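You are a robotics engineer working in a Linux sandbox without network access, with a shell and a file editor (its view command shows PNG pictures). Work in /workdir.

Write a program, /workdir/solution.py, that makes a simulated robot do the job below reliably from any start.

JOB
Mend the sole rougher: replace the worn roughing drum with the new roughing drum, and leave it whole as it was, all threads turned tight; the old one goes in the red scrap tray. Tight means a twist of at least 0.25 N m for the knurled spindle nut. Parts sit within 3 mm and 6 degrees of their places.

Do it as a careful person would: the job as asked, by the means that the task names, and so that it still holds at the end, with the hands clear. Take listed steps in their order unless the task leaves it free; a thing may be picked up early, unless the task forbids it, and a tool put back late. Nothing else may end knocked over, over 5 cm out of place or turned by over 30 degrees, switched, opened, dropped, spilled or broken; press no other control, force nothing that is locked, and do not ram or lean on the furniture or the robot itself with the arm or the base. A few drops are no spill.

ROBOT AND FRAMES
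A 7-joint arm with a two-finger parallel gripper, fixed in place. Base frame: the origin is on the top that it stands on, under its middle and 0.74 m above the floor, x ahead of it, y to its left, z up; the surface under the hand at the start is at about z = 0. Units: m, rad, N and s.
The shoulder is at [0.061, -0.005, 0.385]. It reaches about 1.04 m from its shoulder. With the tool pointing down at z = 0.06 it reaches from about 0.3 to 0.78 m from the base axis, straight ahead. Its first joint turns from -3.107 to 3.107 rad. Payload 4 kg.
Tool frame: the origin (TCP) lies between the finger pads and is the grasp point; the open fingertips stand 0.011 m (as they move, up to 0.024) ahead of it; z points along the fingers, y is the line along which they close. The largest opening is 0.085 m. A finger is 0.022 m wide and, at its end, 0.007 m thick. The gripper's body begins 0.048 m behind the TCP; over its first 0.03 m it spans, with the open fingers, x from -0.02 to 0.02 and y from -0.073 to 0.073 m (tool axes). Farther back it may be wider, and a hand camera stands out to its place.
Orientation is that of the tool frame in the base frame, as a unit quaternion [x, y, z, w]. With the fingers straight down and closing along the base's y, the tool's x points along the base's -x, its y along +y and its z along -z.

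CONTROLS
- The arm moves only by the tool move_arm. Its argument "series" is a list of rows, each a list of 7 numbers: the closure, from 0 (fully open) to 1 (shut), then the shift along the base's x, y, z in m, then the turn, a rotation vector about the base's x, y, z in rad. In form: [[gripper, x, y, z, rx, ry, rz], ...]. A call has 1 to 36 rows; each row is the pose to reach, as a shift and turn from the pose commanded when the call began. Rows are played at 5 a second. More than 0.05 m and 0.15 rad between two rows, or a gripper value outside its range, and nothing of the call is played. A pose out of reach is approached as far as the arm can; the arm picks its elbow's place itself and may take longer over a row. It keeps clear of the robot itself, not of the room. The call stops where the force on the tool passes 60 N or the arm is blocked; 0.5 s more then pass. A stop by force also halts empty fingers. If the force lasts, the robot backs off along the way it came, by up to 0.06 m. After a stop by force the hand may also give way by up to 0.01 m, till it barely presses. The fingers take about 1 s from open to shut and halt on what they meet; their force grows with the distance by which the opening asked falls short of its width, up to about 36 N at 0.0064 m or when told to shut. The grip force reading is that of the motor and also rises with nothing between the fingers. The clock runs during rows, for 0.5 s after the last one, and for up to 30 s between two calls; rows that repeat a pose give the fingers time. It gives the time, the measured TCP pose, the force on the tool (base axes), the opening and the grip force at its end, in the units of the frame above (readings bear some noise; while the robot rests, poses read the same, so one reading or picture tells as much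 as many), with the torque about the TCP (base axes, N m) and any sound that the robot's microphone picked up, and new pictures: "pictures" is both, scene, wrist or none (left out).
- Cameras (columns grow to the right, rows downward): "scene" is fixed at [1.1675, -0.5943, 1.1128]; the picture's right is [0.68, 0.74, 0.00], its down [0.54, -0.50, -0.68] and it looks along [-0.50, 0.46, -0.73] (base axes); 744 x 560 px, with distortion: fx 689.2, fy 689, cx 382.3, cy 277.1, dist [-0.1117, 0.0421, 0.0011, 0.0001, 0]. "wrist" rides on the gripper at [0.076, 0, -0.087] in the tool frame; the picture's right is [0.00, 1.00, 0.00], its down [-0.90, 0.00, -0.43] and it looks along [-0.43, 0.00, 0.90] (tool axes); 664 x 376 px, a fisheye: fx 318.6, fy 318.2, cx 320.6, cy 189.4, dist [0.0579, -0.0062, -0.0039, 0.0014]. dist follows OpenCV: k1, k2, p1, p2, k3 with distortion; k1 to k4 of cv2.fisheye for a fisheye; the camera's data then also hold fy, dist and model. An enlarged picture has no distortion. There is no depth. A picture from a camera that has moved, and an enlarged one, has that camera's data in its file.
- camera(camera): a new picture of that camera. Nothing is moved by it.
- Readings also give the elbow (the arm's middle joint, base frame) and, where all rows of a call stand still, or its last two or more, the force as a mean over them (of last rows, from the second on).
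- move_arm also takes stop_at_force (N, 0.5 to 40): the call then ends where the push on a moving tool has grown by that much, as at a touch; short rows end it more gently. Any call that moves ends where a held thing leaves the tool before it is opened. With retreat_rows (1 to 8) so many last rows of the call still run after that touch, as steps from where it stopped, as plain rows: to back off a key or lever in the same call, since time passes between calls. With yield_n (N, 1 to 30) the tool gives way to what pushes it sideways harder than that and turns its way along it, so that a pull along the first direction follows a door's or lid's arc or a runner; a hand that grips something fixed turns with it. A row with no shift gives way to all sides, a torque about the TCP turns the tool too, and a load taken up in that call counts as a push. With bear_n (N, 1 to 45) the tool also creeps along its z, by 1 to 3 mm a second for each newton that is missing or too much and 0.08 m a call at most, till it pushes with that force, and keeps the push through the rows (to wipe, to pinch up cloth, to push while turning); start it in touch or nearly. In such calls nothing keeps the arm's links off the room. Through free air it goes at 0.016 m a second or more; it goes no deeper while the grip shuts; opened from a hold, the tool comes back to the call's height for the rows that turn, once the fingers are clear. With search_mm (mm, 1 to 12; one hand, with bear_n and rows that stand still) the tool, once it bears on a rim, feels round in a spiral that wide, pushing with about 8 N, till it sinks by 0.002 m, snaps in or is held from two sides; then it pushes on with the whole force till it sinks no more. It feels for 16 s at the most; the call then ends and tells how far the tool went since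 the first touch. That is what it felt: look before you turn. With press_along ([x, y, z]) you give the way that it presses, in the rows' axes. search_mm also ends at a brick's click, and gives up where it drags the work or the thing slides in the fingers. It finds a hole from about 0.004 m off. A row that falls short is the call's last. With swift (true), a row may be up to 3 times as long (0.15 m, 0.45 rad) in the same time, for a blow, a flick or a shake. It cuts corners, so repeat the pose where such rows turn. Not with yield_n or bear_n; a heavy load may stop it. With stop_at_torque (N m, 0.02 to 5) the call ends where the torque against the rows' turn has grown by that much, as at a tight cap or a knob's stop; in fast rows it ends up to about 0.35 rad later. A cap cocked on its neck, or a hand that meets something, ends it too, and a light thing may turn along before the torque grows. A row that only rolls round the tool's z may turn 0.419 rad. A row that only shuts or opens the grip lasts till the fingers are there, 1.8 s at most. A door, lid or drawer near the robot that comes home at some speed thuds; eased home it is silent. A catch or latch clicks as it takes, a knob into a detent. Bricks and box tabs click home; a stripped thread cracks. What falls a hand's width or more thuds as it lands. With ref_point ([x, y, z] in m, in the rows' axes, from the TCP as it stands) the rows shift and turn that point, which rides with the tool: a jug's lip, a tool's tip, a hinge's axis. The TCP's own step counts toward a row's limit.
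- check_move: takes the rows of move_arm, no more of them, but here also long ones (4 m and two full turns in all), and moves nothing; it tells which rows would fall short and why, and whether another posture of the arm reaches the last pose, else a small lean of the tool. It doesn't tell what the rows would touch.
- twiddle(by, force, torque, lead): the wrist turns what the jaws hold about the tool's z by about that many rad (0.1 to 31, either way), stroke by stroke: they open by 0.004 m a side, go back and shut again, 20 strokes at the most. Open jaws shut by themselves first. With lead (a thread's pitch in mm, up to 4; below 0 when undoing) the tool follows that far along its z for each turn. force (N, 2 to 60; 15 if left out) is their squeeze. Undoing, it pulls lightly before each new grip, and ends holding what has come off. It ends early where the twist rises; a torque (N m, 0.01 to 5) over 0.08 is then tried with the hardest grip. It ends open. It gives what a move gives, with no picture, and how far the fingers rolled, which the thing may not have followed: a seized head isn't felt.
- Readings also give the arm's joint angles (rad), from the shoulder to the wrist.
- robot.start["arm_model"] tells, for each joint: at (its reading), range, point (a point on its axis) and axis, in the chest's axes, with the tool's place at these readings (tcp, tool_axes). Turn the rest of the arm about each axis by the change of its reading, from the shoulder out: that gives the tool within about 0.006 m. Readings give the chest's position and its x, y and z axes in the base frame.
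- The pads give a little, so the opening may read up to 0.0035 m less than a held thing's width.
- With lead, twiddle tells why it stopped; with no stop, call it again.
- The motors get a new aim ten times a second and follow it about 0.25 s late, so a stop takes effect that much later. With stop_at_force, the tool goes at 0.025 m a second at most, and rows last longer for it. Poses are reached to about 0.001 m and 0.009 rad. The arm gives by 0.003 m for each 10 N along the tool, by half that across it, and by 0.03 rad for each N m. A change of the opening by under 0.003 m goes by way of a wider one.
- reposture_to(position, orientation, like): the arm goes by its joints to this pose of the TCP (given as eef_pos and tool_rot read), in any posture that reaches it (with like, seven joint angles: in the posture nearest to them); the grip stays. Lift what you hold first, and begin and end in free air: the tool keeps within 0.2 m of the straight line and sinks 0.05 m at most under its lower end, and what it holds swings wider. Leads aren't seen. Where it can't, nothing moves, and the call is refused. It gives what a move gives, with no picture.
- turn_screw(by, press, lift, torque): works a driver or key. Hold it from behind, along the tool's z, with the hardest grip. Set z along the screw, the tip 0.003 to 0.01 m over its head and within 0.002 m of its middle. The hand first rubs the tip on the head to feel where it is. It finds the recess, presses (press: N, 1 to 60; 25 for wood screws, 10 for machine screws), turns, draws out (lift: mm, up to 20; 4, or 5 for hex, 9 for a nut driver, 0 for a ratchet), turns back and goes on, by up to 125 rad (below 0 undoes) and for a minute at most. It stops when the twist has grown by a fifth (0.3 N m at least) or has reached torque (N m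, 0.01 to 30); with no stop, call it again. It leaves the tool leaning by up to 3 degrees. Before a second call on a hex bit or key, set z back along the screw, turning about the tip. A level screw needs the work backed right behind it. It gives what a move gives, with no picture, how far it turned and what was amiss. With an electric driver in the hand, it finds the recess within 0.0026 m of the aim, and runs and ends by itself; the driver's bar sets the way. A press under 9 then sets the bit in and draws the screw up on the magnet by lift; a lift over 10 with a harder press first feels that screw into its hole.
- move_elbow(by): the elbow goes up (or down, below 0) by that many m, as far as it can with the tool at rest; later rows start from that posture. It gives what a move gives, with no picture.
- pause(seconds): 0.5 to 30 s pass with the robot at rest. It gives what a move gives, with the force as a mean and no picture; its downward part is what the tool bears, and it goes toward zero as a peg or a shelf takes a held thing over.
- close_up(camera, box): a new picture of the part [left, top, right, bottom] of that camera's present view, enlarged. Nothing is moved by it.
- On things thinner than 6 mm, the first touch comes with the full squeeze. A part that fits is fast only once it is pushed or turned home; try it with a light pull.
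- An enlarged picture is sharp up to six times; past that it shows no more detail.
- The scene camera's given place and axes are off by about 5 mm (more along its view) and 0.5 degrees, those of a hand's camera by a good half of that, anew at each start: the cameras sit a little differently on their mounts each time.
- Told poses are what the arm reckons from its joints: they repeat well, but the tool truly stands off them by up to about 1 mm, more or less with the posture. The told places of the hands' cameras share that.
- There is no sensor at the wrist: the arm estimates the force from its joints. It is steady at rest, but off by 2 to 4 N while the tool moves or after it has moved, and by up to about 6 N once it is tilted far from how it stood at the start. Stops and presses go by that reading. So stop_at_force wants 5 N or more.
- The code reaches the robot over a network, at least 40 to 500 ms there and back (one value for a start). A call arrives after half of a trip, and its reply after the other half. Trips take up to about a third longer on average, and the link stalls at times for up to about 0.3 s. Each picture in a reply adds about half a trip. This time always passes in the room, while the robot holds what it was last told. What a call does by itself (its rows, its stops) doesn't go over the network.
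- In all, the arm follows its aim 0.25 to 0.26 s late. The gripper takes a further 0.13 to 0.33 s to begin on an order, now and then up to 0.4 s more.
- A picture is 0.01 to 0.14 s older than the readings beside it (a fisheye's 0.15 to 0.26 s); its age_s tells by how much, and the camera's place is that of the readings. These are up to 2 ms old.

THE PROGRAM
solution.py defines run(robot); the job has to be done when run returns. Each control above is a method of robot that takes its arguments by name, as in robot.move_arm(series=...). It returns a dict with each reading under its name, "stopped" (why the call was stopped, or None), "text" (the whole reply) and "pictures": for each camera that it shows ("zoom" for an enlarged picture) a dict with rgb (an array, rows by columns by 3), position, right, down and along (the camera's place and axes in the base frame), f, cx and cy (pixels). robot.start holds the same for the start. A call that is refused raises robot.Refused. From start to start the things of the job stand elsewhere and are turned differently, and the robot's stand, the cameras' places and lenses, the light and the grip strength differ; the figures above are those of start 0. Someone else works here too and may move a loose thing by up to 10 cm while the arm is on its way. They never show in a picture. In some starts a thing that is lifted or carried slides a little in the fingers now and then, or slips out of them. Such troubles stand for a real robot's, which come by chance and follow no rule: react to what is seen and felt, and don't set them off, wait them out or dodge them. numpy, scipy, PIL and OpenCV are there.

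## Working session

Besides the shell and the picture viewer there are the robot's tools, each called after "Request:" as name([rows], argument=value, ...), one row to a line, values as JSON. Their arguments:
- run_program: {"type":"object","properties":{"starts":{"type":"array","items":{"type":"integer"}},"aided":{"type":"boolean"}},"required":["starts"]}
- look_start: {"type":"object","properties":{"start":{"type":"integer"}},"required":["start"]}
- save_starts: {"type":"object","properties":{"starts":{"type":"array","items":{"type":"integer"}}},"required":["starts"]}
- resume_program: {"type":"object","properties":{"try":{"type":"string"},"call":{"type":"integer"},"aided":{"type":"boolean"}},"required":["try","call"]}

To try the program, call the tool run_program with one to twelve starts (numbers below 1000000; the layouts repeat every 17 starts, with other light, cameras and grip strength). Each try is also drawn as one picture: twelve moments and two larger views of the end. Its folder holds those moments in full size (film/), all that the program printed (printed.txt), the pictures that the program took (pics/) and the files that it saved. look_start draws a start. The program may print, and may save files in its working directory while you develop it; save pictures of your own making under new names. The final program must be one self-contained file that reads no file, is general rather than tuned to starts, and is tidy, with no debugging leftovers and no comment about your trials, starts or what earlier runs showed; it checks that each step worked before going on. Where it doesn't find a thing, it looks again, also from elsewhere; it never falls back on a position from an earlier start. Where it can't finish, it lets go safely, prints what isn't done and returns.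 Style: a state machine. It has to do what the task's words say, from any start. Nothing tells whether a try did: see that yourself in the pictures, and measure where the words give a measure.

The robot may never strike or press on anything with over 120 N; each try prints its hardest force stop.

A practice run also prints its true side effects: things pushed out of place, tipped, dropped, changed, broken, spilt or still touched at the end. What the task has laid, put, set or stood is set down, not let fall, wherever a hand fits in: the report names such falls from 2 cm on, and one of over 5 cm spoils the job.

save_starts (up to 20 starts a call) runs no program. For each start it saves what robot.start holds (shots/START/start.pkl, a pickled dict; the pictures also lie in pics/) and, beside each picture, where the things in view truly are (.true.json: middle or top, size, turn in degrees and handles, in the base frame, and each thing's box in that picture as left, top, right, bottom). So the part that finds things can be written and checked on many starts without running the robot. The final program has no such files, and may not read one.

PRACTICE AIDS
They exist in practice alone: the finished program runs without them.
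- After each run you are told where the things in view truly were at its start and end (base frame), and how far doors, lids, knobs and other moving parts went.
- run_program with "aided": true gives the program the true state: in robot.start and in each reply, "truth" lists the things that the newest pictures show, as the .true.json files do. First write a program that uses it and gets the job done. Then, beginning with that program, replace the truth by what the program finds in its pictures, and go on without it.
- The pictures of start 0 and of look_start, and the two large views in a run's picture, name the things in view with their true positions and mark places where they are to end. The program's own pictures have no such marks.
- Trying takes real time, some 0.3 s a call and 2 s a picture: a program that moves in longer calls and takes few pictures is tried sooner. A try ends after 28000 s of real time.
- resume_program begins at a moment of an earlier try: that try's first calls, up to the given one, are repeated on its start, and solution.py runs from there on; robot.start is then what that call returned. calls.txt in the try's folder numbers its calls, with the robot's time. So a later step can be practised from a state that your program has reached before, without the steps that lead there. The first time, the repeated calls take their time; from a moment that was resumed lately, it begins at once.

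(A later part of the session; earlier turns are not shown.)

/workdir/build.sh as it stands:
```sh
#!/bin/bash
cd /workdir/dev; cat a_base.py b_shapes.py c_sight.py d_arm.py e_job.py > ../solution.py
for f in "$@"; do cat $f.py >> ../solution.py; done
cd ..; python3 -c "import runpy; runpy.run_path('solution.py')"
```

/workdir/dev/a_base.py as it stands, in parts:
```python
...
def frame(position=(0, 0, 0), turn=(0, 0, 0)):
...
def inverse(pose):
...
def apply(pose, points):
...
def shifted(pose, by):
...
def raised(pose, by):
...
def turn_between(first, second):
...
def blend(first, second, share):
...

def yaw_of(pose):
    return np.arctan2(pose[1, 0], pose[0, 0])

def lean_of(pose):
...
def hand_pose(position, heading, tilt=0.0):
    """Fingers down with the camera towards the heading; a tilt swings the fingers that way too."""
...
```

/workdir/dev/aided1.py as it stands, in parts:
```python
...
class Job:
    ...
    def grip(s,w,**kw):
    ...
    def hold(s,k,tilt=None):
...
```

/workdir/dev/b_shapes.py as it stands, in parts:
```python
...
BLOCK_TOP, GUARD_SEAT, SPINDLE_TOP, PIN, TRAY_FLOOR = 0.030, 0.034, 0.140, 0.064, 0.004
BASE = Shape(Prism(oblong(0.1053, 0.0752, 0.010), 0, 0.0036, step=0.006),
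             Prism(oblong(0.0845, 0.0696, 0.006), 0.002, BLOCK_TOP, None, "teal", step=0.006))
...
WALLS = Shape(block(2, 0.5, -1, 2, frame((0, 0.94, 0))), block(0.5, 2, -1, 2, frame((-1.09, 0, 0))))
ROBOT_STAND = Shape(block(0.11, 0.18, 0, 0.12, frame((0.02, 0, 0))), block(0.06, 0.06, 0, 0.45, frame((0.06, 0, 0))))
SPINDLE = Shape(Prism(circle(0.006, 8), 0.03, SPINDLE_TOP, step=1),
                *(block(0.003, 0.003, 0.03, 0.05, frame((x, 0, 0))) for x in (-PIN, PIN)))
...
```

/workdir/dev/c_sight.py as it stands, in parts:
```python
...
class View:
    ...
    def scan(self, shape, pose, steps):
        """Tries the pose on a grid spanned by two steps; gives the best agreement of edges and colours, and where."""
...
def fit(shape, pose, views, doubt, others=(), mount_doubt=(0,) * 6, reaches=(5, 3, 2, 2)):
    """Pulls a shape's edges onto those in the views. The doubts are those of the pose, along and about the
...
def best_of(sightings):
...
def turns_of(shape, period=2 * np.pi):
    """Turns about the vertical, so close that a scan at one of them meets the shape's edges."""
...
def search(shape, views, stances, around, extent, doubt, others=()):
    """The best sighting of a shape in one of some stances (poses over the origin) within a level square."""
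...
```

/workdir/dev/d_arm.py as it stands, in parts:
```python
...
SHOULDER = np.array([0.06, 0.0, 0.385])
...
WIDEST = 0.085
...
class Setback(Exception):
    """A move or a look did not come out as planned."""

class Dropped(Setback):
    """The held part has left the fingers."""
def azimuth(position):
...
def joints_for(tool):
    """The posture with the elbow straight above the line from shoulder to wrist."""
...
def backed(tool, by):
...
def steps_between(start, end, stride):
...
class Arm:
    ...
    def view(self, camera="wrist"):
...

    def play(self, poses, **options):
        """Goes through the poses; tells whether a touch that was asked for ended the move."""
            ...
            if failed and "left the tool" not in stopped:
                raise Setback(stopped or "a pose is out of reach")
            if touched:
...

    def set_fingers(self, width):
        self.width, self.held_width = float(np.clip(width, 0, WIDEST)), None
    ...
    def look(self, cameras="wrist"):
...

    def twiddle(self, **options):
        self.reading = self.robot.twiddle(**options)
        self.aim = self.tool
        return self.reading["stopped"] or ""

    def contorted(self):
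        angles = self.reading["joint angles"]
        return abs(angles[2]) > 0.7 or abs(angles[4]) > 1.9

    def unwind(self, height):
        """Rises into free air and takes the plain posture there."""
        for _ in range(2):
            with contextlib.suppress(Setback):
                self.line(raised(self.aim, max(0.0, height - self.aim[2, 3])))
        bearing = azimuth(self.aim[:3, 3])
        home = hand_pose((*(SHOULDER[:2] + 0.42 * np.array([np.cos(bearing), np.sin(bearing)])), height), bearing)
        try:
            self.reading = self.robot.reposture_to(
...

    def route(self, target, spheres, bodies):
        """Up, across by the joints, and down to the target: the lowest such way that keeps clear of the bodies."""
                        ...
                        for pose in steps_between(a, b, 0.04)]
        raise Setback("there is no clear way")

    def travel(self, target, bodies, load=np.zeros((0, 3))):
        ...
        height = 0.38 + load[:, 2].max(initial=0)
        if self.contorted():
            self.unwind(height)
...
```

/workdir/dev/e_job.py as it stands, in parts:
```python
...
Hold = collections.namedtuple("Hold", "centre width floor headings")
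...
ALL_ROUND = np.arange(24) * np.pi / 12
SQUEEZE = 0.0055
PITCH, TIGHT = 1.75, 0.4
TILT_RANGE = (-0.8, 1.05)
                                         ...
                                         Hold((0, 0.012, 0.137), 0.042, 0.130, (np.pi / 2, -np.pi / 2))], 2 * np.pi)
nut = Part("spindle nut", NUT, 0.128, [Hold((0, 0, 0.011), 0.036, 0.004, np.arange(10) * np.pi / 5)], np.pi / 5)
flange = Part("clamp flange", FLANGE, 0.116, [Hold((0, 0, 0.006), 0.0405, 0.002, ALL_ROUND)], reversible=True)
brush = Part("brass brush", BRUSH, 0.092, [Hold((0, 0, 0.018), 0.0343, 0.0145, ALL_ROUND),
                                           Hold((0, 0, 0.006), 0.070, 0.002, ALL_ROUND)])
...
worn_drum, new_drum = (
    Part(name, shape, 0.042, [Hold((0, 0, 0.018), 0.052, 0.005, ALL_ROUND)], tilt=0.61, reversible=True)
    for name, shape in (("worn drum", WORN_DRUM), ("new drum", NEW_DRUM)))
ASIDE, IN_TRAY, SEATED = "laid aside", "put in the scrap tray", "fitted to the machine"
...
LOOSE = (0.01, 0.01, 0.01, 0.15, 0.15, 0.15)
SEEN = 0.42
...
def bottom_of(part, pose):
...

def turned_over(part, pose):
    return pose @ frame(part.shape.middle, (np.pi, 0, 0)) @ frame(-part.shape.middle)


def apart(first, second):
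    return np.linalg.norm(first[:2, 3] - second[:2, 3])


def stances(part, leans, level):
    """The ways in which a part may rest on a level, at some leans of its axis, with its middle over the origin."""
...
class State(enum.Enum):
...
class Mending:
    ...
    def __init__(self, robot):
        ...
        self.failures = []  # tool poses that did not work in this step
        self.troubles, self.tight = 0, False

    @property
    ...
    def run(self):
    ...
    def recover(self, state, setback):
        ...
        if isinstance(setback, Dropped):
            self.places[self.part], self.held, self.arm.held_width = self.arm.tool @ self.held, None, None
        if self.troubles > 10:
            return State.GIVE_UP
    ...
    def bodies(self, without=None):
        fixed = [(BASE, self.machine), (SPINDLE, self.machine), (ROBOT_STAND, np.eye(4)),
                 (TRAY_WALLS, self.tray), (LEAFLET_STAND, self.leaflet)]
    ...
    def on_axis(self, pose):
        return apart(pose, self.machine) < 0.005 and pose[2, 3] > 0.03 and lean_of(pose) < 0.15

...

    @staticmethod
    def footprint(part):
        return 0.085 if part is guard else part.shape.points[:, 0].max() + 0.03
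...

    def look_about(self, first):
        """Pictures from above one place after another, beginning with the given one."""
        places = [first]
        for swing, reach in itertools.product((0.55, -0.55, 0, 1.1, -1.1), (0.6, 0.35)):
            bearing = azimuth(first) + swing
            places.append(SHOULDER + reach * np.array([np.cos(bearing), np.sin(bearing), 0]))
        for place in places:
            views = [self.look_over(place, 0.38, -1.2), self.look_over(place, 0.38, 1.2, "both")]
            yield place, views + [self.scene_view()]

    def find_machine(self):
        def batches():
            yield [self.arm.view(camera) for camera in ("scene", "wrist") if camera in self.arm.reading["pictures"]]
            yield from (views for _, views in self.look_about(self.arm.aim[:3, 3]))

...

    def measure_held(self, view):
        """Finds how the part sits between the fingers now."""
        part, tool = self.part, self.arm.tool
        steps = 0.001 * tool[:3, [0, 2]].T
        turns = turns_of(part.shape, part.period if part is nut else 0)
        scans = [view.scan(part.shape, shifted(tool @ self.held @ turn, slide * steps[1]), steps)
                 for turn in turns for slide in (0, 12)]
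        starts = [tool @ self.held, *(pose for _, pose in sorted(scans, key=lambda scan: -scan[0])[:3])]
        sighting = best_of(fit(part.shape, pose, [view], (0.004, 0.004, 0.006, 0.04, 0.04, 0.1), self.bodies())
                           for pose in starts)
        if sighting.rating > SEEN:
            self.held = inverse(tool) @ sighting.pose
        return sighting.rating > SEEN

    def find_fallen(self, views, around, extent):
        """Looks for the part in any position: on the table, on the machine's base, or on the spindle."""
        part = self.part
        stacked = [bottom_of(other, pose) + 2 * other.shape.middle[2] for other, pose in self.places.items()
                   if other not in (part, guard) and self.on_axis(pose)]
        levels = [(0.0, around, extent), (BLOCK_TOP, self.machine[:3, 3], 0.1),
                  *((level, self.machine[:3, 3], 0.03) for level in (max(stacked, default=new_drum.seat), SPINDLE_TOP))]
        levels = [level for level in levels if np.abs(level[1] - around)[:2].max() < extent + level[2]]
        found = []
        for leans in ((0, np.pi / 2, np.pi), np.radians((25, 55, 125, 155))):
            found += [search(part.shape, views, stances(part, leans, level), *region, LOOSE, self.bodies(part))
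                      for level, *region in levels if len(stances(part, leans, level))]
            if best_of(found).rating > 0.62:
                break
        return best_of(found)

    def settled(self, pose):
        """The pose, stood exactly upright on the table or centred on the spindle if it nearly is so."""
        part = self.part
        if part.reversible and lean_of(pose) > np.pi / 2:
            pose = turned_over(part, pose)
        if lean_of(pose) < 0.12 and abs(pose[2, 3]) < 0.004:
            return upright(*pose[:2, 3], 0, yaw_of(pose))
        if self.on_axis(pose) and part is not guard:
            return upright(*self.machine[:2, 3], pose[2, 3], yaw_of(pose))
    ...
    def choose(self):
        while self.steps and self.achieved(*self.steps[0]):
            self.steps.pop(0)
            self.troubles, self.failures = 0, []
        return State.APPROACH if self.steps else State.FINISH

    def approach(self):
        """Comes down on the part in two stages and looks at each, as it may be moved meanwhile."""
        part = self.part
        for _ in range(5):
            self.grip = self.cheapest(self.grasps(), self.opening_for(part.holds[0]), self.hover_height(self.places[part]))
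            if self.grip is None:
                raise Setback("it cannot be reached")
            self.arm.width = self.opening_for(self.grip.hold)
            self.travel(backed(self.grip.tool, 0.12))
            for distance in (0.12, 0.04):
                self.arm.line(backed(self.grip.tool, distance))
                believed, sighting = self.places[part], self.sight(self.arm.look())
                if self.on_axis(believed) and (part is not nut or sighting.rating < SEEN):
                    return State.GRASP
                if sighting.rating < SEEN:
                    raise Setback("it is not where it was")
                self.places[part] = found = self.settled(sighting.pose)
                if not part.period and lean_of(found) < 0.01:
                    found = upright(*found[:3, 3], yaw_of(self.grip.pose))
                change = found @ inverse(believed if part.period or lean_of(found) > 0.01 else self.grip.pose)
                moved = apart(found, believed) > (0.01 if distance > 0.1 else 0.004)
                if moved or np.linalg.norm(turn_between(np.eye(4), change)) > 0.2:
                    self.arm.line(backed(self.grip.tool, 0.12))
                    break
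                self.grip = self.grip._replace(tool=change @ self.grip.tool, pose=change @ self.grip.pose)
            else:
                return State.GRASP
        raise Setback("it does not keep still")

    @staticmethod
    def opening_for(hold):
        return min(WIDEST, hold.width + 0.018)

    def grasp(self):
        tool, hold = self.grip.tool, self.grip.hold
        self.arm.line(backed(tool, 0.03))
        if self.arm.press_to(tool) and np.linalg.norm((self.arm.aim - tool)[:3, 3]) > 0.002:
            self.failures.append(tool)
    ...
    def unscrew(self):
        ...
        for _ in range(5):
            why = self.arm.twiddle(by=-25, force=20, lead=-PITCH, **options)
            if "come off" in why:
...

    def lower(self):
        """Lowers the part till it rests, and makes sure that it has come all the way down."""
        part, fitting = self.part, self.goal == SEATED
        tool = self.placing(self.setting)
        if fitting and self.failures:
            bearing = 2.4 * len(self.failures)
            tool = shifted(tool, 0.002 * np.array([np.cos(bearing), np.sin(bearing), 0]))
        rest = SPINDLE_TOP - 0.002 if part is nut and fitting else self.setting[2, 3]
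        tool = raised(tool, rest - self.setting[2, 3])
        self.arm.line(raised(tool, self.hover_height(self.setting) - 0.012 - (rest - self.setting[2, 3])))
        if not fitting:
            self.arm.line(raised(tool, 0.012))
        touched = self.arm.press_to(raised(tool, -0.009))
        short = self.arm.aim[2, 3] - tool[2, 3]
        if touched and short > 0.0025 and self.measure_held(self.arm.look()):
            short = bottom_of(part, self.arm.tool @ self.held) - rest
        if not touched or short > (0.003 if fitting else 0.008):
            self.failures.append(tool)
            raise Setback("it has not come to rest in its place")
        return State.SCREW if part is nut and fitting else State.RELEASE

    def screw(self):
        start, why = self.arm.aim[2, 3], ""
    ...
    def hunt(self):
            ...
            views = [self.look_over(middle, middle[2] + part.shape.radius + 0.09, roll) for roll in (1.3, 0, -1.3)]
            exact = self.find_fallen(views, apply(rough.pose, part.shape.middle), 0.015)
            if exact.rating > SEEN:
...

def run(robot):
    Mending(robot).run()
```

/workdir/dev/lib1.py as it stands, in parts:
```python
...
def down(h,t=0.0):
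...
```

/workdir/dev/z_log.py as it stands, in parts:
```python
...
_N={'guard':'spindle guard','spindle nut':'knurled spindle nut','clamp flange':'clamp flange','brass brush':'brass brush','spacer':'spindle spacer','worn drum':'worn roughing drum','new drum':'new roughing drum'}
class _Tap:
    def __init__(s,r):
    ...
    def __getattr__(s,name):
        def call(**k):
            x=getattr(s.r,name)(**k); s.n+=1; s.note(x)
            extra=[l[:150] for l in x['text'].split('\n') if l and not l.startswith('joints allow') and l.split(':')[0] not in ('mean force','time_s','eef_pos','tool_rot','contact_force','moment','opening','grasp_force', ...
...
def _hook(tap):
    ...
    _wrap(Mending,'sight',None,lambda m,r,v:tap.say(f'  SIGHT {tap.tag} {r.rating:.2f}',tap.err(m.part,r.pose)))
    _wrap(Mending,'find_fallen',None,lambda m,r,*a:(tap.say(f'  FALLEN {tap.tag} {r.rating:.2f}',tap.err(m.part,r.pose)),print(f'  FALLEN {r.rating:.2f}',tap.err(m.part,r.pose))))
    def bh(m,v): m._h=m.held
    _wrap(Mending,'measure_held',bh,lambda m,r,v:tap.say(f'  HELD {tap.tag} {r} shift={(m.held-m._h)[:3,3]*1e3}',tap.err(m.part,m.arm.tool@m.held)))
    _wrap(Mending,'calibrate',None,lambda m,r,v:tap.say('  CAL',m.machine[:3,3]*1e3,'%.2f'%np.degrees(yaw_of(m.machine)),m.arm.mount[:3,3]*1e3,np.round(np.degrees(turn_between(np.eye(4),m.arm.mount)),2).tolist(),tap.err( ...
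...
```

```bash
cd /workdir; python3 - <<'E'
def sub(s,a,b,new):
    i=s.index(a); j=s.index(b,i) if b else len(s)
    return s[:i]+new+s[j:]
p='dev/d_arm.py'; s=open(p).read()
s=sub(s,'    def play(self','    def set_fingers','''    def order(self, control, **arguments):
        """Calls a control of the robot; gives why it stopped."""
        self.reading = getattr(self.robot, control)(**arguments)
        stopped = self.reading["stopped"] or ""
        if self.held_width and ("left the tool" in stopped or self.reading["opening"] < self.held_width - 0.004):
            self.aim, self.held_width = self.tool, None
            raise Dropped("it has left the fingers")
        return "" if "left the tool" in stopped else stopped

    def rows(self, poses):
        return np.array([[1 - self.width / WIDEST, *(pose - self.aim)[:3, 3], *turn_between(self.aim, pose)]
                         for pose in poses]).tolist()

    def play(self, poses, **options):
        """Goes through the poses; tells whether a touch that was asked for ended the move."""
        for first in range(0, len(poses), 20):
            part = poses[first:first + 20]
            stopped = self.order("move_arm", series=self.rows(part), **options)
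            if "as much as was asked" in stopped:
                way = (part[-1] - self.aim)[:3, 3]
                self.aim = blend(self.aim, part[-1], (self.tool - self.aim)[:3, 3] @ way / (way @ way))
                return True
            if stopped or "out of reach" in self.reading["text"]:
                self.aim = self.tool
                raise Setback(stopped or "a pose is out of reach")
            if self.reading["stopped"]:
                self.aim = self.tool
                return self.play(poses[first + int(np.argmin([apart(pose, self.aim) for pose in part])):], **options)
            self.aim = blend(part[-1], self.tool, 0 if "stop_at_force" in options else 0.3)
        return False

    def line(self, target, stride=0.03):
        self.play(steps_between(self.aim, target, stride))

    def press_to(self, target, force):
        """Creeps towards the target till the tool stops twice at one place; tells whether it met anything."""
        last = None
        for _ in range(8):
            if not self.play(steps_between(self.aim, target, 0.005), stop_at_force=force):
                return False
            here = self.aim[:3, 3]
            if np.linalg.norm(target[:3, 3] - here) < 0.011 or last is not None and np.linalg.norm(here - last) < 0.001:
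                break
            last = here
        return True

    def feel_down(self):
        """Bears on what stops the held part and feels round for the way on."""
        self.order("move_arm", series=self.rows([self.aim] * 3), bear_n=12, search_mm=5, press_along=[0, 0, -1])
        self.aim = self.tool

''')
s=sub(s,'    def twiddle(self','    def route','''    def twiddle(self, **options):
        stopped = self.order("twiddle", **options)
        self.aim = self.tool
        return stopped

    def unwind(self, height):
        """Rises into free air and takes the plain posture there."""
        if self.aim[2, 3] < height:
            with contextlib.suppress(Hindered):
                self.line(raised(self.aim, height - self.aim[2, 3]))
        bearing = azimuth(self.aim[:3, 3])
        home = hand_pose((*(SHOULDER[:2] + 0.42 * np.array([np.cos(bearing), np.sin(bearing)])), height), bearing)
        stopped = self.order("reposture_to", position=home[:3, 3].tolist(), like=joints_for(home).tolist(),
                             orientation=Rotation.from_matrix(home[:3, :3]).as_quat().tolist())
        self.aim = self.tool if stopped else home

''')
s=sub(s,'        if self.contorted():',None,'''        if abs(self.reading["joint angles"][2]) > 0.7:
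            self.order("move_elbow", by=0.3)
        angles = self.reading["joint angles"]
        if not self.held_width and (abs(angles[2]) > 1.2 or abs(angles[4]) > 1.9):
            self.unwind(height)
        try:
            self.play(self.route(target, spheres, bodies))
        except Hindered:
            self.unwind(height)
            self.play(self.route(target, spheres, bodies))
''')
s=s.replace('''class Dropped(Setback):''','''class Hindered(Setback):
    """The arm cannot get to a pose."""


class Dropped(Setback):''')
s=s.replace('raise Setback(stopped or "a pose','raise Hindered(stopped or "a pose').replace('raise Setback("there is no clear way")','raise Hindered("there is no clear way")')
open(p,'w').write(s)

p='dev/a_base.py'; s=open(p).read()
s=s.replace('''def yaw_of(pose):''','''def apart(first, second):
    return np.linalg.norm(first[:2, 3] - second[:2, 3])


def yaw_of(pose):''')
open(p,'w').write(s)

p='dev/e_job.py'; s=open(p).read()
s=s.replace('''def apart(first, second):
    return np.linalg.norm(first[:2, 3] - second[:2, 3])


''','')
s=s.replace('[Hold((0, 0, 0.011), 0.036, 0.004, np.arange(10) * np.pi / 5)]','[Hold((0, 0, 0.011), 0.036, 0.003, ALL_ROUND)]')
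s=s.replace('Hold((0, 0, 0.018), 0.052, 0.005','Hold((0, 0, 0.018), 0.0507, 0.005')
s=s.replace('0.0343, 0.0145','0.0343, 0.0135')
s=s.replace('''def turned_over(part, pose):
    return pose @ frame(part.shape.middle, (np.pi, 0, 0)) @ frame(-part.shape.middle)
''','''def turned_over(part, pose):
    return pose @ frame(part.shape.middle, (np.pi, 0, 0)) @ frame(-part.shape.middle)


def swivelled(pose, pivot, turn):
    return frame(pivot, turn) @ frame(-pivot) @ pose
''')
s=s.replace('''        self.troubles, self.tight = 0, False
''','''        self.troubles, self.tight, self.fallen = 0, False, False
''')
s=s.replace('''            self.places[self.part], self.held, self.arm.held_width = self.arm.tool @ self.held, None, None
''','''            self.places[self.part], self.held, self.fallen = self.arm.tool @ self.held, None, True
''')
s=s.replace('''        fixed = [(BASE, self.machine), (SPINDLE, self.machine), (ROBOT_STAND, np.eye(4)),''','''        fixed = [(BASE, self.machine), (SPINDLE, self.machine), (WALLS, self.machine), (ROBOT_STAND, np.eye(4)),''')
s=s.replace('pose[2, 3] > 0.03 and lean_of(pose) < 0.15','pose[2, 3] > 0.025 and lean_of(pose) < 0.3')
s=sub(s,'    def look_about','    def find_machine','''    def look_about(self, first):
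        """Pictures from above one place on the bench after another, beginning with the given one."""
        if self.machine is None:
            way = first[:2] - SHOULDER[:2]
            places = [np.r_[SHOULDER[:2] + reach * way / np.linalg.norm(way), 0] for reach in (0.3, 0.55)]
        else:
            grid = apply(self.machine, list(itertools.product((-0.36, -0.12, 0.12, 0.36), (-0.15, 0.1), [0])))
            reach = np.linalg.norm((grid - SHOULDER)[:, :2], axis=1)
            places = sorted(grid[(reach > 0.2) & (reach < 0.8)], key=lambda place: np.linalg.norm(place - first))
        for place in [first, *places]:
            views = [self.look_over(place, 0.38, -1.2), self.look_over(place, 0.38, 1.2, "both")]
            yield place, views + [self.scene_view()]

''')
s=sub(s,'    def measure_held','    def settled','''    def measure_held(self, view):
        """Finds how the part sits between the fingers now: it may have slid or swivelled."""
        part, tool = self.part, self.arm.tool

        def fitted(poses):
            return [fit(part.shape, pose, [view], (0.004, 0.004, 0.006, 0.05, 0.05, 0.1), self.bodies()) for pose in poses]

        steps = 0.001 * tool[:3, [0, 2]].T
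        swivels = np.arange(-4, 5) * (0.035 if part is guard else 0.07)
        pivot = apply(tool @ self.held, self.grip.hold.centre)
        scans = [view.scan(part.shape, swivelled(shifted(tool @ self.held @ turn, slide * steps[1]), pivot, by * tool[:3, 1]), steps)
                 for turn in turns_of(part.shape, part.period if part is nut else 0) for slide in (0, 12) for by in swivels]
        best = best_of(fitted([tool @ self.held, *(pose for _, pose in sorted(scans, key=lambda scan: -scan[0])[:4])]))
        pivot = apply(best.pose, self.grip.hold.centre)
        other = best_of(fitted(swivelled(best.pose, pivot, by * tool[:3, 1]) for by in swivels[[2, 3, 5, 6]]))
        best = other if other.rating > best.rating + 0.03 else best
        if best.rating > SEEN:
            self.held = inverse(tool) @ best.pose
        return best.rating

    def find_fallen(self, views, around, extent, guesses=()):
        """Looks for the part in any position: on the table, in the tray, on the machine's base, or on the spindle."""
        part, machine = self.part, self.machine[:3, 3]
        stacked = [bottom_of(other, pose) + 2 * other.shape.middle[2] for other, pose in self.places.items()
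                   if other not in (part, guard) and self.on_axis(pose)]
        levels = [(0.0, around, extent), (0.015, self.tray[:3, 3], 0.06), (BLOCK_TOP, machine, 0.1),
                  *((level, machine, 0.03) for level in (max(stacked, default=new_drum.seat), SPINDLE_TOP))]
        levels = [(level, *min((around, extent), region, key=lambda square: square[1])) for level, *region in levels
                  if np.abs(region[0] - around)[:2].max() < extent + region[1]]
        found = [fit(part.shape, pose, views, LOOSE, self.bodies(part), reaches=(9, 6, 4, 3, 2, 2)) for pose in guesses]
        for leans in ((0, np.pi / 2, np.pi), np.radians((25, 55, 125, 155))):
            found += [search(part.shape, views, stances(part, leans, level), *region, LOOSE, self.bodies(part))
                      for level, *region in levels]
            if best_of(found).rating > 0.7:
                break
        return best_of(found)

''')
s=s.replace('''        while self.steps and self.achieved(*self.steps[0]):''','''        while self.steps and self.achieved(*self.steps[0]) and not (self.fallen and self.steps[0][1] != ASIDE):''')
s=s.replace('''            self.troubles, self.failures = 0, []''','''            self.troubles, self.failures, self.fallen = 0, [], False''')
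s=sub(s,'    def approach','    @staticmethod\n    def opening_for','''    def approach(self):
        """Comes down on a loose part in two stages and looks at each, as it may be moved meanwhile."""
        part, self.fallen = self.part, False
        for _ in range(5):
            self.grip = self.cheapest(self.grasps(), self.opening_for(part.holds[0]), self.hover_height(self.places[part]))
            if self.grip is None:
                raise Setback("it cannot be reached")
            self.arm.width = self.opening_for(self.grip.hold)
            if self.on_axis(self.places[part]):
                self.travel(backed(self.grip.tool, 0.04 + max(0.0, SPINDLE_TOP - self.grip.tool[2, 3])))
                return State.GRASP
            self.travel(backed(self.grip.tool, 0.12))
            if self.home_in(0.12, 0.01) and self.home_in(0.04, 0.004):
                return State.GRASP
            self.arm.line(backed(self.grip.tool, 0.12))
        raise Setback("it does not keep still")

    def home_in(self, distance, tolerance):
        """Looks from a distance behind the grasp; corrects that if the part is near where it was, and tells if it is."""
        part = self.part
        self.arm.line(backed(self.grip.tool, distance))
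        believed, sighting = self.places[part], self.sight(self.arm.look())
        if sighting.rating < SEEN:
            raise Setback("it is not where it was")
        self.places[part] = found = self.settled(sighting.pose)
        change = found @ inverse(believed)
        if part is not guard:
            pivot, moved = (apply(pose, part.shape.middle) for pose in (believed, found))
            change = shifted(swivelled(np.eye(4), pivot, np.cross(believed[:3, 2], found[:3, 2])), moved - pivot)
        if apart(found, believed) > tolerance or np.linalg.norm(turn_between(np.eye(4), change)) > 0.2:
            return False
        self.grip = self.grip._replace(tool=change @ self.grip.tool, pose=change @ self.grip.pose)
        return True

''')
s=s.replace('self.arm.press_to(tool) and','self.arm.press_to(tool, 8) and')
s=s.replace('force=20, lead=-PITCH,','force=20, lead=-0.85 * PITCH,')
s=sub(s,'    def lower','    def screw','''    def lower(self):
        """Lowers the part till it rests, and makes sure that it has come all the way down."""
        part, fitting = self.part, self.goal == SEATED
        rest = THREAD_START if part is nut and fitting else self.setting[2, 3]
        tool = raised(self.placing(self.setting), rest - self.setting[2, 3])
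        self.arm.line(raised(tool, 0.015 + (SPINDLE_TOP - rest if fitting else 0)))
        for _ in range(4):
            if not self.arm.press_to(raised(tool, -0.009), 12 if fitting else 8):
                break
            short = self.arm.aim[2, 3] - tool[2, 3]
            if short > 0.0025 and self.measure_held(self.arm.look()) > SEEN:
                short = bottom_of(part, self.arm.tool @ self.held) - rest
            if short < (0.003 if fitting else 0.008):
                return State.SCREW if part is nut and fitting else State.RELEASE
            if not fitting:
                break
            self.arm.feel_down()
            tool = shifted(tool, (self.arm.aim - tool)[:3, 3] * (1, 1, 0))
        self.failures.append(tool)
        raise Setback("it has not come to rest in its place")

''')
s=s.replace('PITCH, TIGHT = 1.75, 0.4','PITCH, THREAD_START, TIGHT = 1.75, 0.138, 0.4')
s=s.replace('''exact = self.find_fallen(views, apply(rough.pose, part.shape.middle), 0.015)''','''exact = self.find_fallen(views, middle, 0.015, [rough.pose])''')
open(p,'w').write(s)
p='dev/z_log.py'; s=open(p).read()
s=s.replace("{tap.tag} {r} shift","{tap.tag} {r:.2f} shift").replace(",print(f'  FALLEN {r.rating:.2f}',tap.err(m.part,r.pose))",",")
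s=s.replace("def run(robot):\n    tap=_Tap(robot); _hook(tap); m=Mending(tap); m.run()","def run(robot):\n    tap=_Tap(robot); _hook(tap); m=Mending(tap); m.run(); tap.say('END',m.steps==[])")
s=s.replace("x=getattr(s.r,name)(**k); s.n+=1","assert s.n<_LIMIT,'too many calls'\n            x=getattr(s.r,name)(**k); s.n+=1").replace("class _Tap:","_LIMIT=520\nclass _Tap:")
open(p,'w').write(s)
E
./build.sh z_log; sed -n '/def play/,/return False/p' dev/d_arm.py
```

```text
    def play(self, poses, **options):
        """Goes through the poses; tells whether a touch that was asked for ended the move."""
        for first in range(0, len(poses), 20):
            part = poses[first:first + 20]
            stopped = self.order("move_arm", series=self.rows(part), **options)
            if "as much as was asked" in stopped:
                way = (part[-1] - self.aim)[:3, 3]
                self.aim = blend(self.aim, part[-1], (self.tool - self.aim)[:3, 3] @ way / (way @ way))
                return True
            if stopped or "out of reach" in self.reading["text"]:
                self.aim = self.tool
                raise Hindered(stopped or "a pose is out of reach")
            if self.reading["stopped"]:
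                self.aim = self.tool
                return self.play(poses[first + int(np.argmin([apart(pose, self.aim) for pose in part])):], **options)
            self.aim = blend(part[-1], self.tool, 0 if "stop_at_force" in options else 0.3)
        return False
```

```bash
cd /workdir && ls && wc -l dev/*.py && cat build.sh && cat dev/a_base.py dev/b_shapes.py
```

```text
build.sh
dev
mont.py
pics
runs
shots
solution.py
start0
    88 dev/a_base.py
   210 dev/aided1.py
   158 dev/b_shapes.py
   196 dev/c_sight.py
    20 dev/cam.py
   216 dev/d_arm.py
    74 dev/data.py
    24 dev/e1.py
    10 dev/e2.py
    35 dev/e3.py
    58 dev/e4.py
   635 dev/e_job.py
    16 dev/kin.py
    39 dev/lib0.py
    52 dev/lib1.py
    13 dev/o1.py
    22 dev/o2.py
    13 dev/z_cal.py
    30 dev/z_ins.py
    55 dev/z_log.py
  1964 total
#!/bin/bash
cd /workdir/dev; cat a_base.py b_shapes.py c_sight.py d_arm.py e_job.py > ../solution.py
for f in "$@"; do cat $f.py >> ../solution.py; done
cd ..; python3 -c "import runpy; runpy.run_path('solution.py')"
"""Mends the sole rougher: takes it apart, swaps the worn drum for the new one and builds it up again.

Things are found by fitting models of their edges to the pictures. A state machine works through the steps,
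looks at each result, and goes looking for any part that has slipped, fallen or been moved.
"""
import collections
import contextlib
import dataclasses
import enum
import itertools

import cv2
import numpy as np
from scipy.spatial.transform import Rotation

UP = np.array([0.0, 0.0, 1.0])


# ---------------------------------------------------------------- poses (4 x 4 matrices)

def wrap(angle):
    return (angle + np.pi) % (2 * np.pi) - np.pi


def frame(position=(0, 0, 0), turn=(0, 0, 0)):
    pose = np.eye(4)
    pose[:3, :3] = Rotation.from_rotvec(turn).as_matrix()
    pose[:3, 3] = position
    return pose


def upright(x, y, z=0.0, yaw=0.0):
    return frame((x, y, z), (0, 0, yaw))


def inverse(pose):
    out = np.eye(4)
    out[:3, :3] = pose[:3, :3].T
    out[:3, 3] = -pose[:3, :3].T @ pose[:3, 3]
    return out


def apply(pose, points):
    return np.asarray(points, float) @ pose[:3, :3].T + pose[:3, 3]


def shifted(pose, by):
    return frame(by) @ pose


def raised(pose, by):
    return shifted(pose, (0, 0, by))


def turn_between(first, second):
    return Rotation.from_matrix(second[:3, :3] @ first[:3, :3].T).as_rotvec()


def blend(first, second, share):
    pose = frame(turn=share * turn_between(first, second)) @ first
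    pose[:3, 3] = first[:3, 3] + share * (second[:3, 3] - first[:3, 3])
    return pose


def apart(first, second):
    return np.linalg.norm(first[:2, 3] - second[:2, 3])


def yaw_of(pose):
    return np.arctan2(pose[1, 0], pose[0, 0])


def lean_of(pose):
    return np.arccos(np.clip(pose[2, 2], -1, 1))


def hand_pose(position, heading, tilt=0.0):
    """Fingers down with the camera towards the heading; a tilt swings the fingers that way too."""
    return frame(position, (0, 0, heading)) @ frame(turn=(np.pi, 0, 0)) @ frame(turn=(0, tilt, 0))


def heading_of(tool):
    return np.arctan2(tool[0, 1], -tool[1, 1])


def fingertip(opening):
    """How far the fingertips stand ahead of the TCP."""
    return np.sqrt(0.057 ** 2 - (opening / 2 - 0.005) ** 2) - 0.032


# ---------------------------------------------------------------- shapes, built of convex prisms

COLOURS = {  # ranges of hue (degrees), saturation and brightness
    "yellow": ((30, 65), (0.45, 1), (0.12, 1)), "teal": ((60, 205), (0.07, 0.55), (0.15, 0.9)),
    "red": ((-15, 20), (0.36, 1), (0.15, 1)), "blue": ((192, 240), (0.3, 1), (0.12, 1)),
    "dark": ((-30, 330), (0, 0.4), (0, 0.52)), "grey": ((-30, 330), (0, 0.17), (0.2, 1)),
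    "pale": ((-30, 330), (0, 0.35), (0.45, 1)), "table": ((15, 70), (0.05, 0.42), (0.3, 1))}


def circle(radius, corners=32, start=0.0, end=None):
    angles = np.linspace(start, start + 2 * np.pi if end is None else end, corners, endpoint=end is not None)
    return radius * np.column_stack([np.cos(angles), np.sin(angles)])


def oblong(half_x, half_y, rounding=0.0, middle=(0, 0)):
    signs = ((1, 1), (-1, 1), (-1, -1), (1, -1))
    arcs = [circle(rounding, 5 if rounding else 1, k * np.pi / 2, (k + 1) * np.pi / 2) for k in range(4)]
    inner = np.array([half_x, half_y]) - rounding
    return np.vstack([arc + inner * sign for arc, sign in zip(arcs, signs)]) + middle


def trace(outline, height, step):
    """Evenly spaced points round an outline, with its direction and outward normal at each."""
    sides = np.roll(outline, -1, 0) - outline
    lengths = np.linalg.norm(sides, axis=1)
    starts = np.cumsum(lengths) - lengths
    count = max(12, int(lengths.sum() / step))
    run = (np.arange(count) + 0.5) * lengths.sum() / count
    side = np.searchsorted(starts, run) - 1
    along = np.column_stack([sides[side] / lengths[side, None], np.zeros(count)])
    points = np.column_stack([outline[side], np.full(count, height)]) + along * (run - starts[side])[:, None]
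    return points, along, np.cross(along, UP)


class Prism:
    """A convex solid: its planes, samples of its edges (point, direction, the two normals that meet there)
    and coloured patches (point, normal) on its side and ends. A hole is an outline drawn on both ends."""

    def __init__(self, outline, bottom, top, side=None, ends=None, hole=None, step=0.003, pose=np.eye(4)):
        walls = np.cross(np.column_stack([np.roll(outline, -1, 0) - outline, np.zeros(len(outline))]), UP)
        walls /= np.linalg.norm(walls, axis=1, keepdims=True)
        edges, creases, patches, colours = [], [], [], []
        for height, facing in ((top, UP), (bottom, -UP)):
            edges += [(point, along, facing, out) for point, along, out in zip(*trace(outline, height, step))]
            if hole is not None:
                edges += [(point, along, facing, facing) for point, along, _ in zip(*trace(hole, height, step))]
            if ends:
                points = trace(0.72 * outline + 0.28 * outline.mean(0), height, 4 * step)[0]
                patches += [(point, facing) for point in points]
                colours += [list(COLOURS).index(ends)] * len(points)
        if side:
            points, _, outs = trace(outline, (bottom + top) / 2, 4 * step)
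            patches += zip(points, outs)
            colours += [list(COLOURS).index(side)] * len(points)
        creases += [True] * len(edges)
        for corner, before, after in zip(outline, np.roll(walls, 1, 0), walls):
            for height in np.arange(bottom + step, top - step / 2, step):
                edges.append((np.r_[corner, height], UP, before, after))
                creases.append(before @ after < 0.6)
        self.creases, self.colours = np.array(creases), np.array(colours, int)
        self.edges = np.reshape(edges, (-1, 4, 3)) @ pose[:3, :3].T
        self.patches = np.reshape(patches, (-1, 2, 3)) @ pose[:3, :3].T
        self.edges[:, 0] += pose[:3, 3]
        self.patches[:, 0] += pose[:3, 3]
        self.normals = np.vstack([walls, UP, -UP]) @ pose[:3, :3].T
        self.offsets = np.r_[(walls[:, :2] * outline).sum(1), top, -bottom] + self.normals @ pose[:3, 3]

    def distance(self, points):
        return (points @ self.normals.T - self.offsets).max(-1)

    def hides(self, eye, points):
        rate = (eye - points) @ self.normals.T + 1e-12
        crossing = (self.offsets - 0.0006 - points @ self.normals.T) / rate
        return np.where(rate < 0, crossing, 0).max(1, initial=0) < np.where(rate > 0, crossing, 1).min(1)


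class Shape:
    def __init__(self, *prisms):
        self.prisms = prisms
        edges, creases, patches, colours = (np.concatenate([getattr(prism, name) for prism in prisms])
                                            for name in ("edges", "creases", "patches", "colours"))
        bare = self.distance(edges[:, 0]) > -0.0004
        self.edges, self.creases, self.points = edges[bare], creases[bare], edges[bare, 0]
        bare = self.distance(patches[:, 0] + 0.001 * patches[:, 1]) > 0
        self.patches, self.colours = patches[bare], colours[bare]
        self.middle = (self.points.min(0) + self.points.max(0)) / 2
        self.radius = np.linalg.norm(self.points - self.middle, axis=1).max()

    def distance(self, points):
        return np.min([prism.distance(points) for prism in self.prisms], 0)

    def hides(self, eye, points):
        return np.any([prism.hides(eye, points) for prism in self.prisms], 0)

    def edges_facing(self, eye):
        """Creases show from either side, curved walls only at their outline."""
        first, second = (((eye - self.points) * self.edges[:, k]).sum(1) > 0 for k in (2, 3))
        return self.edges[np.where(self.creases, first | second, first ^ second)]

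    def patches_facing(self, eye):
        rays = eye - self.patches[:, 0]
        facing = (rays * self.patches[:, 1]).sum(1) > 0.3 * np.linalg.norm(rays, axis=1)
        return self.patches[facing, 0], self.colours[facing]


def distance_to(bodies, points):
    """Distance of points from the nearest of some (shape, pose) bodies."""
    return np.min([shape.distance(apply(inverse(pose), points)) for shape, pose in bodies], 0)


def hidden_by(bodies, eye, points):
    hidden = np.zeros(len(points), bool)
    for shape, pose in bodies:
        hidden |= shape.hides(apply(inverse(pose), eye), apply(inverse(pose), points))
    return hidden


def ring(radius, bottom, top, side=None, ends=None, bore=0.0074, corners=32):
    return Prism(circle(radius, corners), bottom, top, side, ends, circle(bore, 16), 0.002)


def block(half_x, half_y, bottom, top, pose=np.eye(4)):
    return Prism(oblong(half_x, half_y), bottom, top, step=1, pose=pose)


def guard_prisms(foot):
    ears = [Prism(oblong(0.0123, 0.0118, 0.003, (x, 0)), foot, foot + 0.0051, hole=circle(0.0053, 12) + (x, 0))
            for x in (-PIN, PIN)]
    return [Prism(circle(0.0521, 24, -np.pi / 6, 7 * np.pi / 6), foot, foot + 0.124, "yellow", "yellow", step=0.004),
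            Prism(oblong(0.0215, 0.0065, 0.002, (0, 0.012)), foot + 0.123, foot + 0.1432), *ears]


BLOCK_TOP, GUARD_SEAT, SPINDLE_TOP, PIN, TRAY_FLOOR = 0.030, 0.034, 0.140, 0.064, 0.004
BASE = Shape(Prism(oblong(0.1053, 0.0752, 0.010), 0, 0.0036, step=0.006),
             Prism(oblong(0.0845, 0.0696, 0.006), 0.002, BLOCK_TOP, None, "teal", step=0.006))
MACHINE = Shape(*BASE.prisms, *guard_prisms(GUARD_SEAT))
GUARD = Shape(*guard_prisms(0))
NUT = Shape(ring(0.019, 0.004, 0.0172, "dark", "dark", 0.0063, 10), ring(0.011, 0, 0.005, bore=0.0063))
FLANGE = Shape(ring(0.0208, 0, 0.0116, None, "grey"))
BRUSH = Shape(ring(0.0363, 0.002, 0.0105, None, "yellow"), ring(0.0179, 0.0105, 0.023), ring(0.0179, 0, 0.002))
SPACER = Shape(ring(0.0149, 0, 0.014, "blue", "blue"))
WORN_DRUM = Shape(ring(0.0264, 0, 0.0357, None, "dark"))
NEW_DRUM = Shape(ring(0.0265, 0, 0.036, "red", "dark"))
TRAY = Shape(Prism(oblong(0.0633, 0.0633, 0.012), 0, 0.040, "red", "red", step=0.005))
BOARD = frame((0, -0.0965, 0), (1.1, 0, 0))
LEAFLET = Shape(Prism(oblong(0.21, 0.149, middle=(0, 0.149)), -0.002, 0, None, "pale", step=0.012, pose=BOARD),
                Prism(oblong(0.047, 0.035, middle=(0.101, 0.048)), 0, 0.0002, None, "teal", step=0.006, pose=BOARD))

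TABLE = Shape(block(2, 2, -0.1, 0))
WALLS = Shape(block(2, 0.5, -1, 2, frame((0, 0.94, 0))), block(0.5, 2, -1, 2, frame((-1.09, 0, 0))))
ROBOT_STAND = Shape(block(0.11, 0.18, 0, 0.12, frame((0.02, 0, 0))), block(0.06, 0.06, 0, 0.45, frame((0.06, 0, 0))))
SPINDLE = Shape(Prism(circle(0.006, 8), 0.03, SPINDLE_TOP, step=1),
                *(block(0.003, 0.003, 0.03, 0.05, frame((x, 0, 0))) for x in (-PIN, PIN)))
TRAY_WALLS = Shape(*(block(0.003, 0.065, 0, 0.04, upright(0, 0, 0, k * np.pi / 2) @ frame((0.062, 0, 0)))
                     for k in range(4)))
LEAFLET_STAND = Shape(block(0.21, 0.15, -0.1, 0, BOARD @ frame((0, 0.15, 0))))
```

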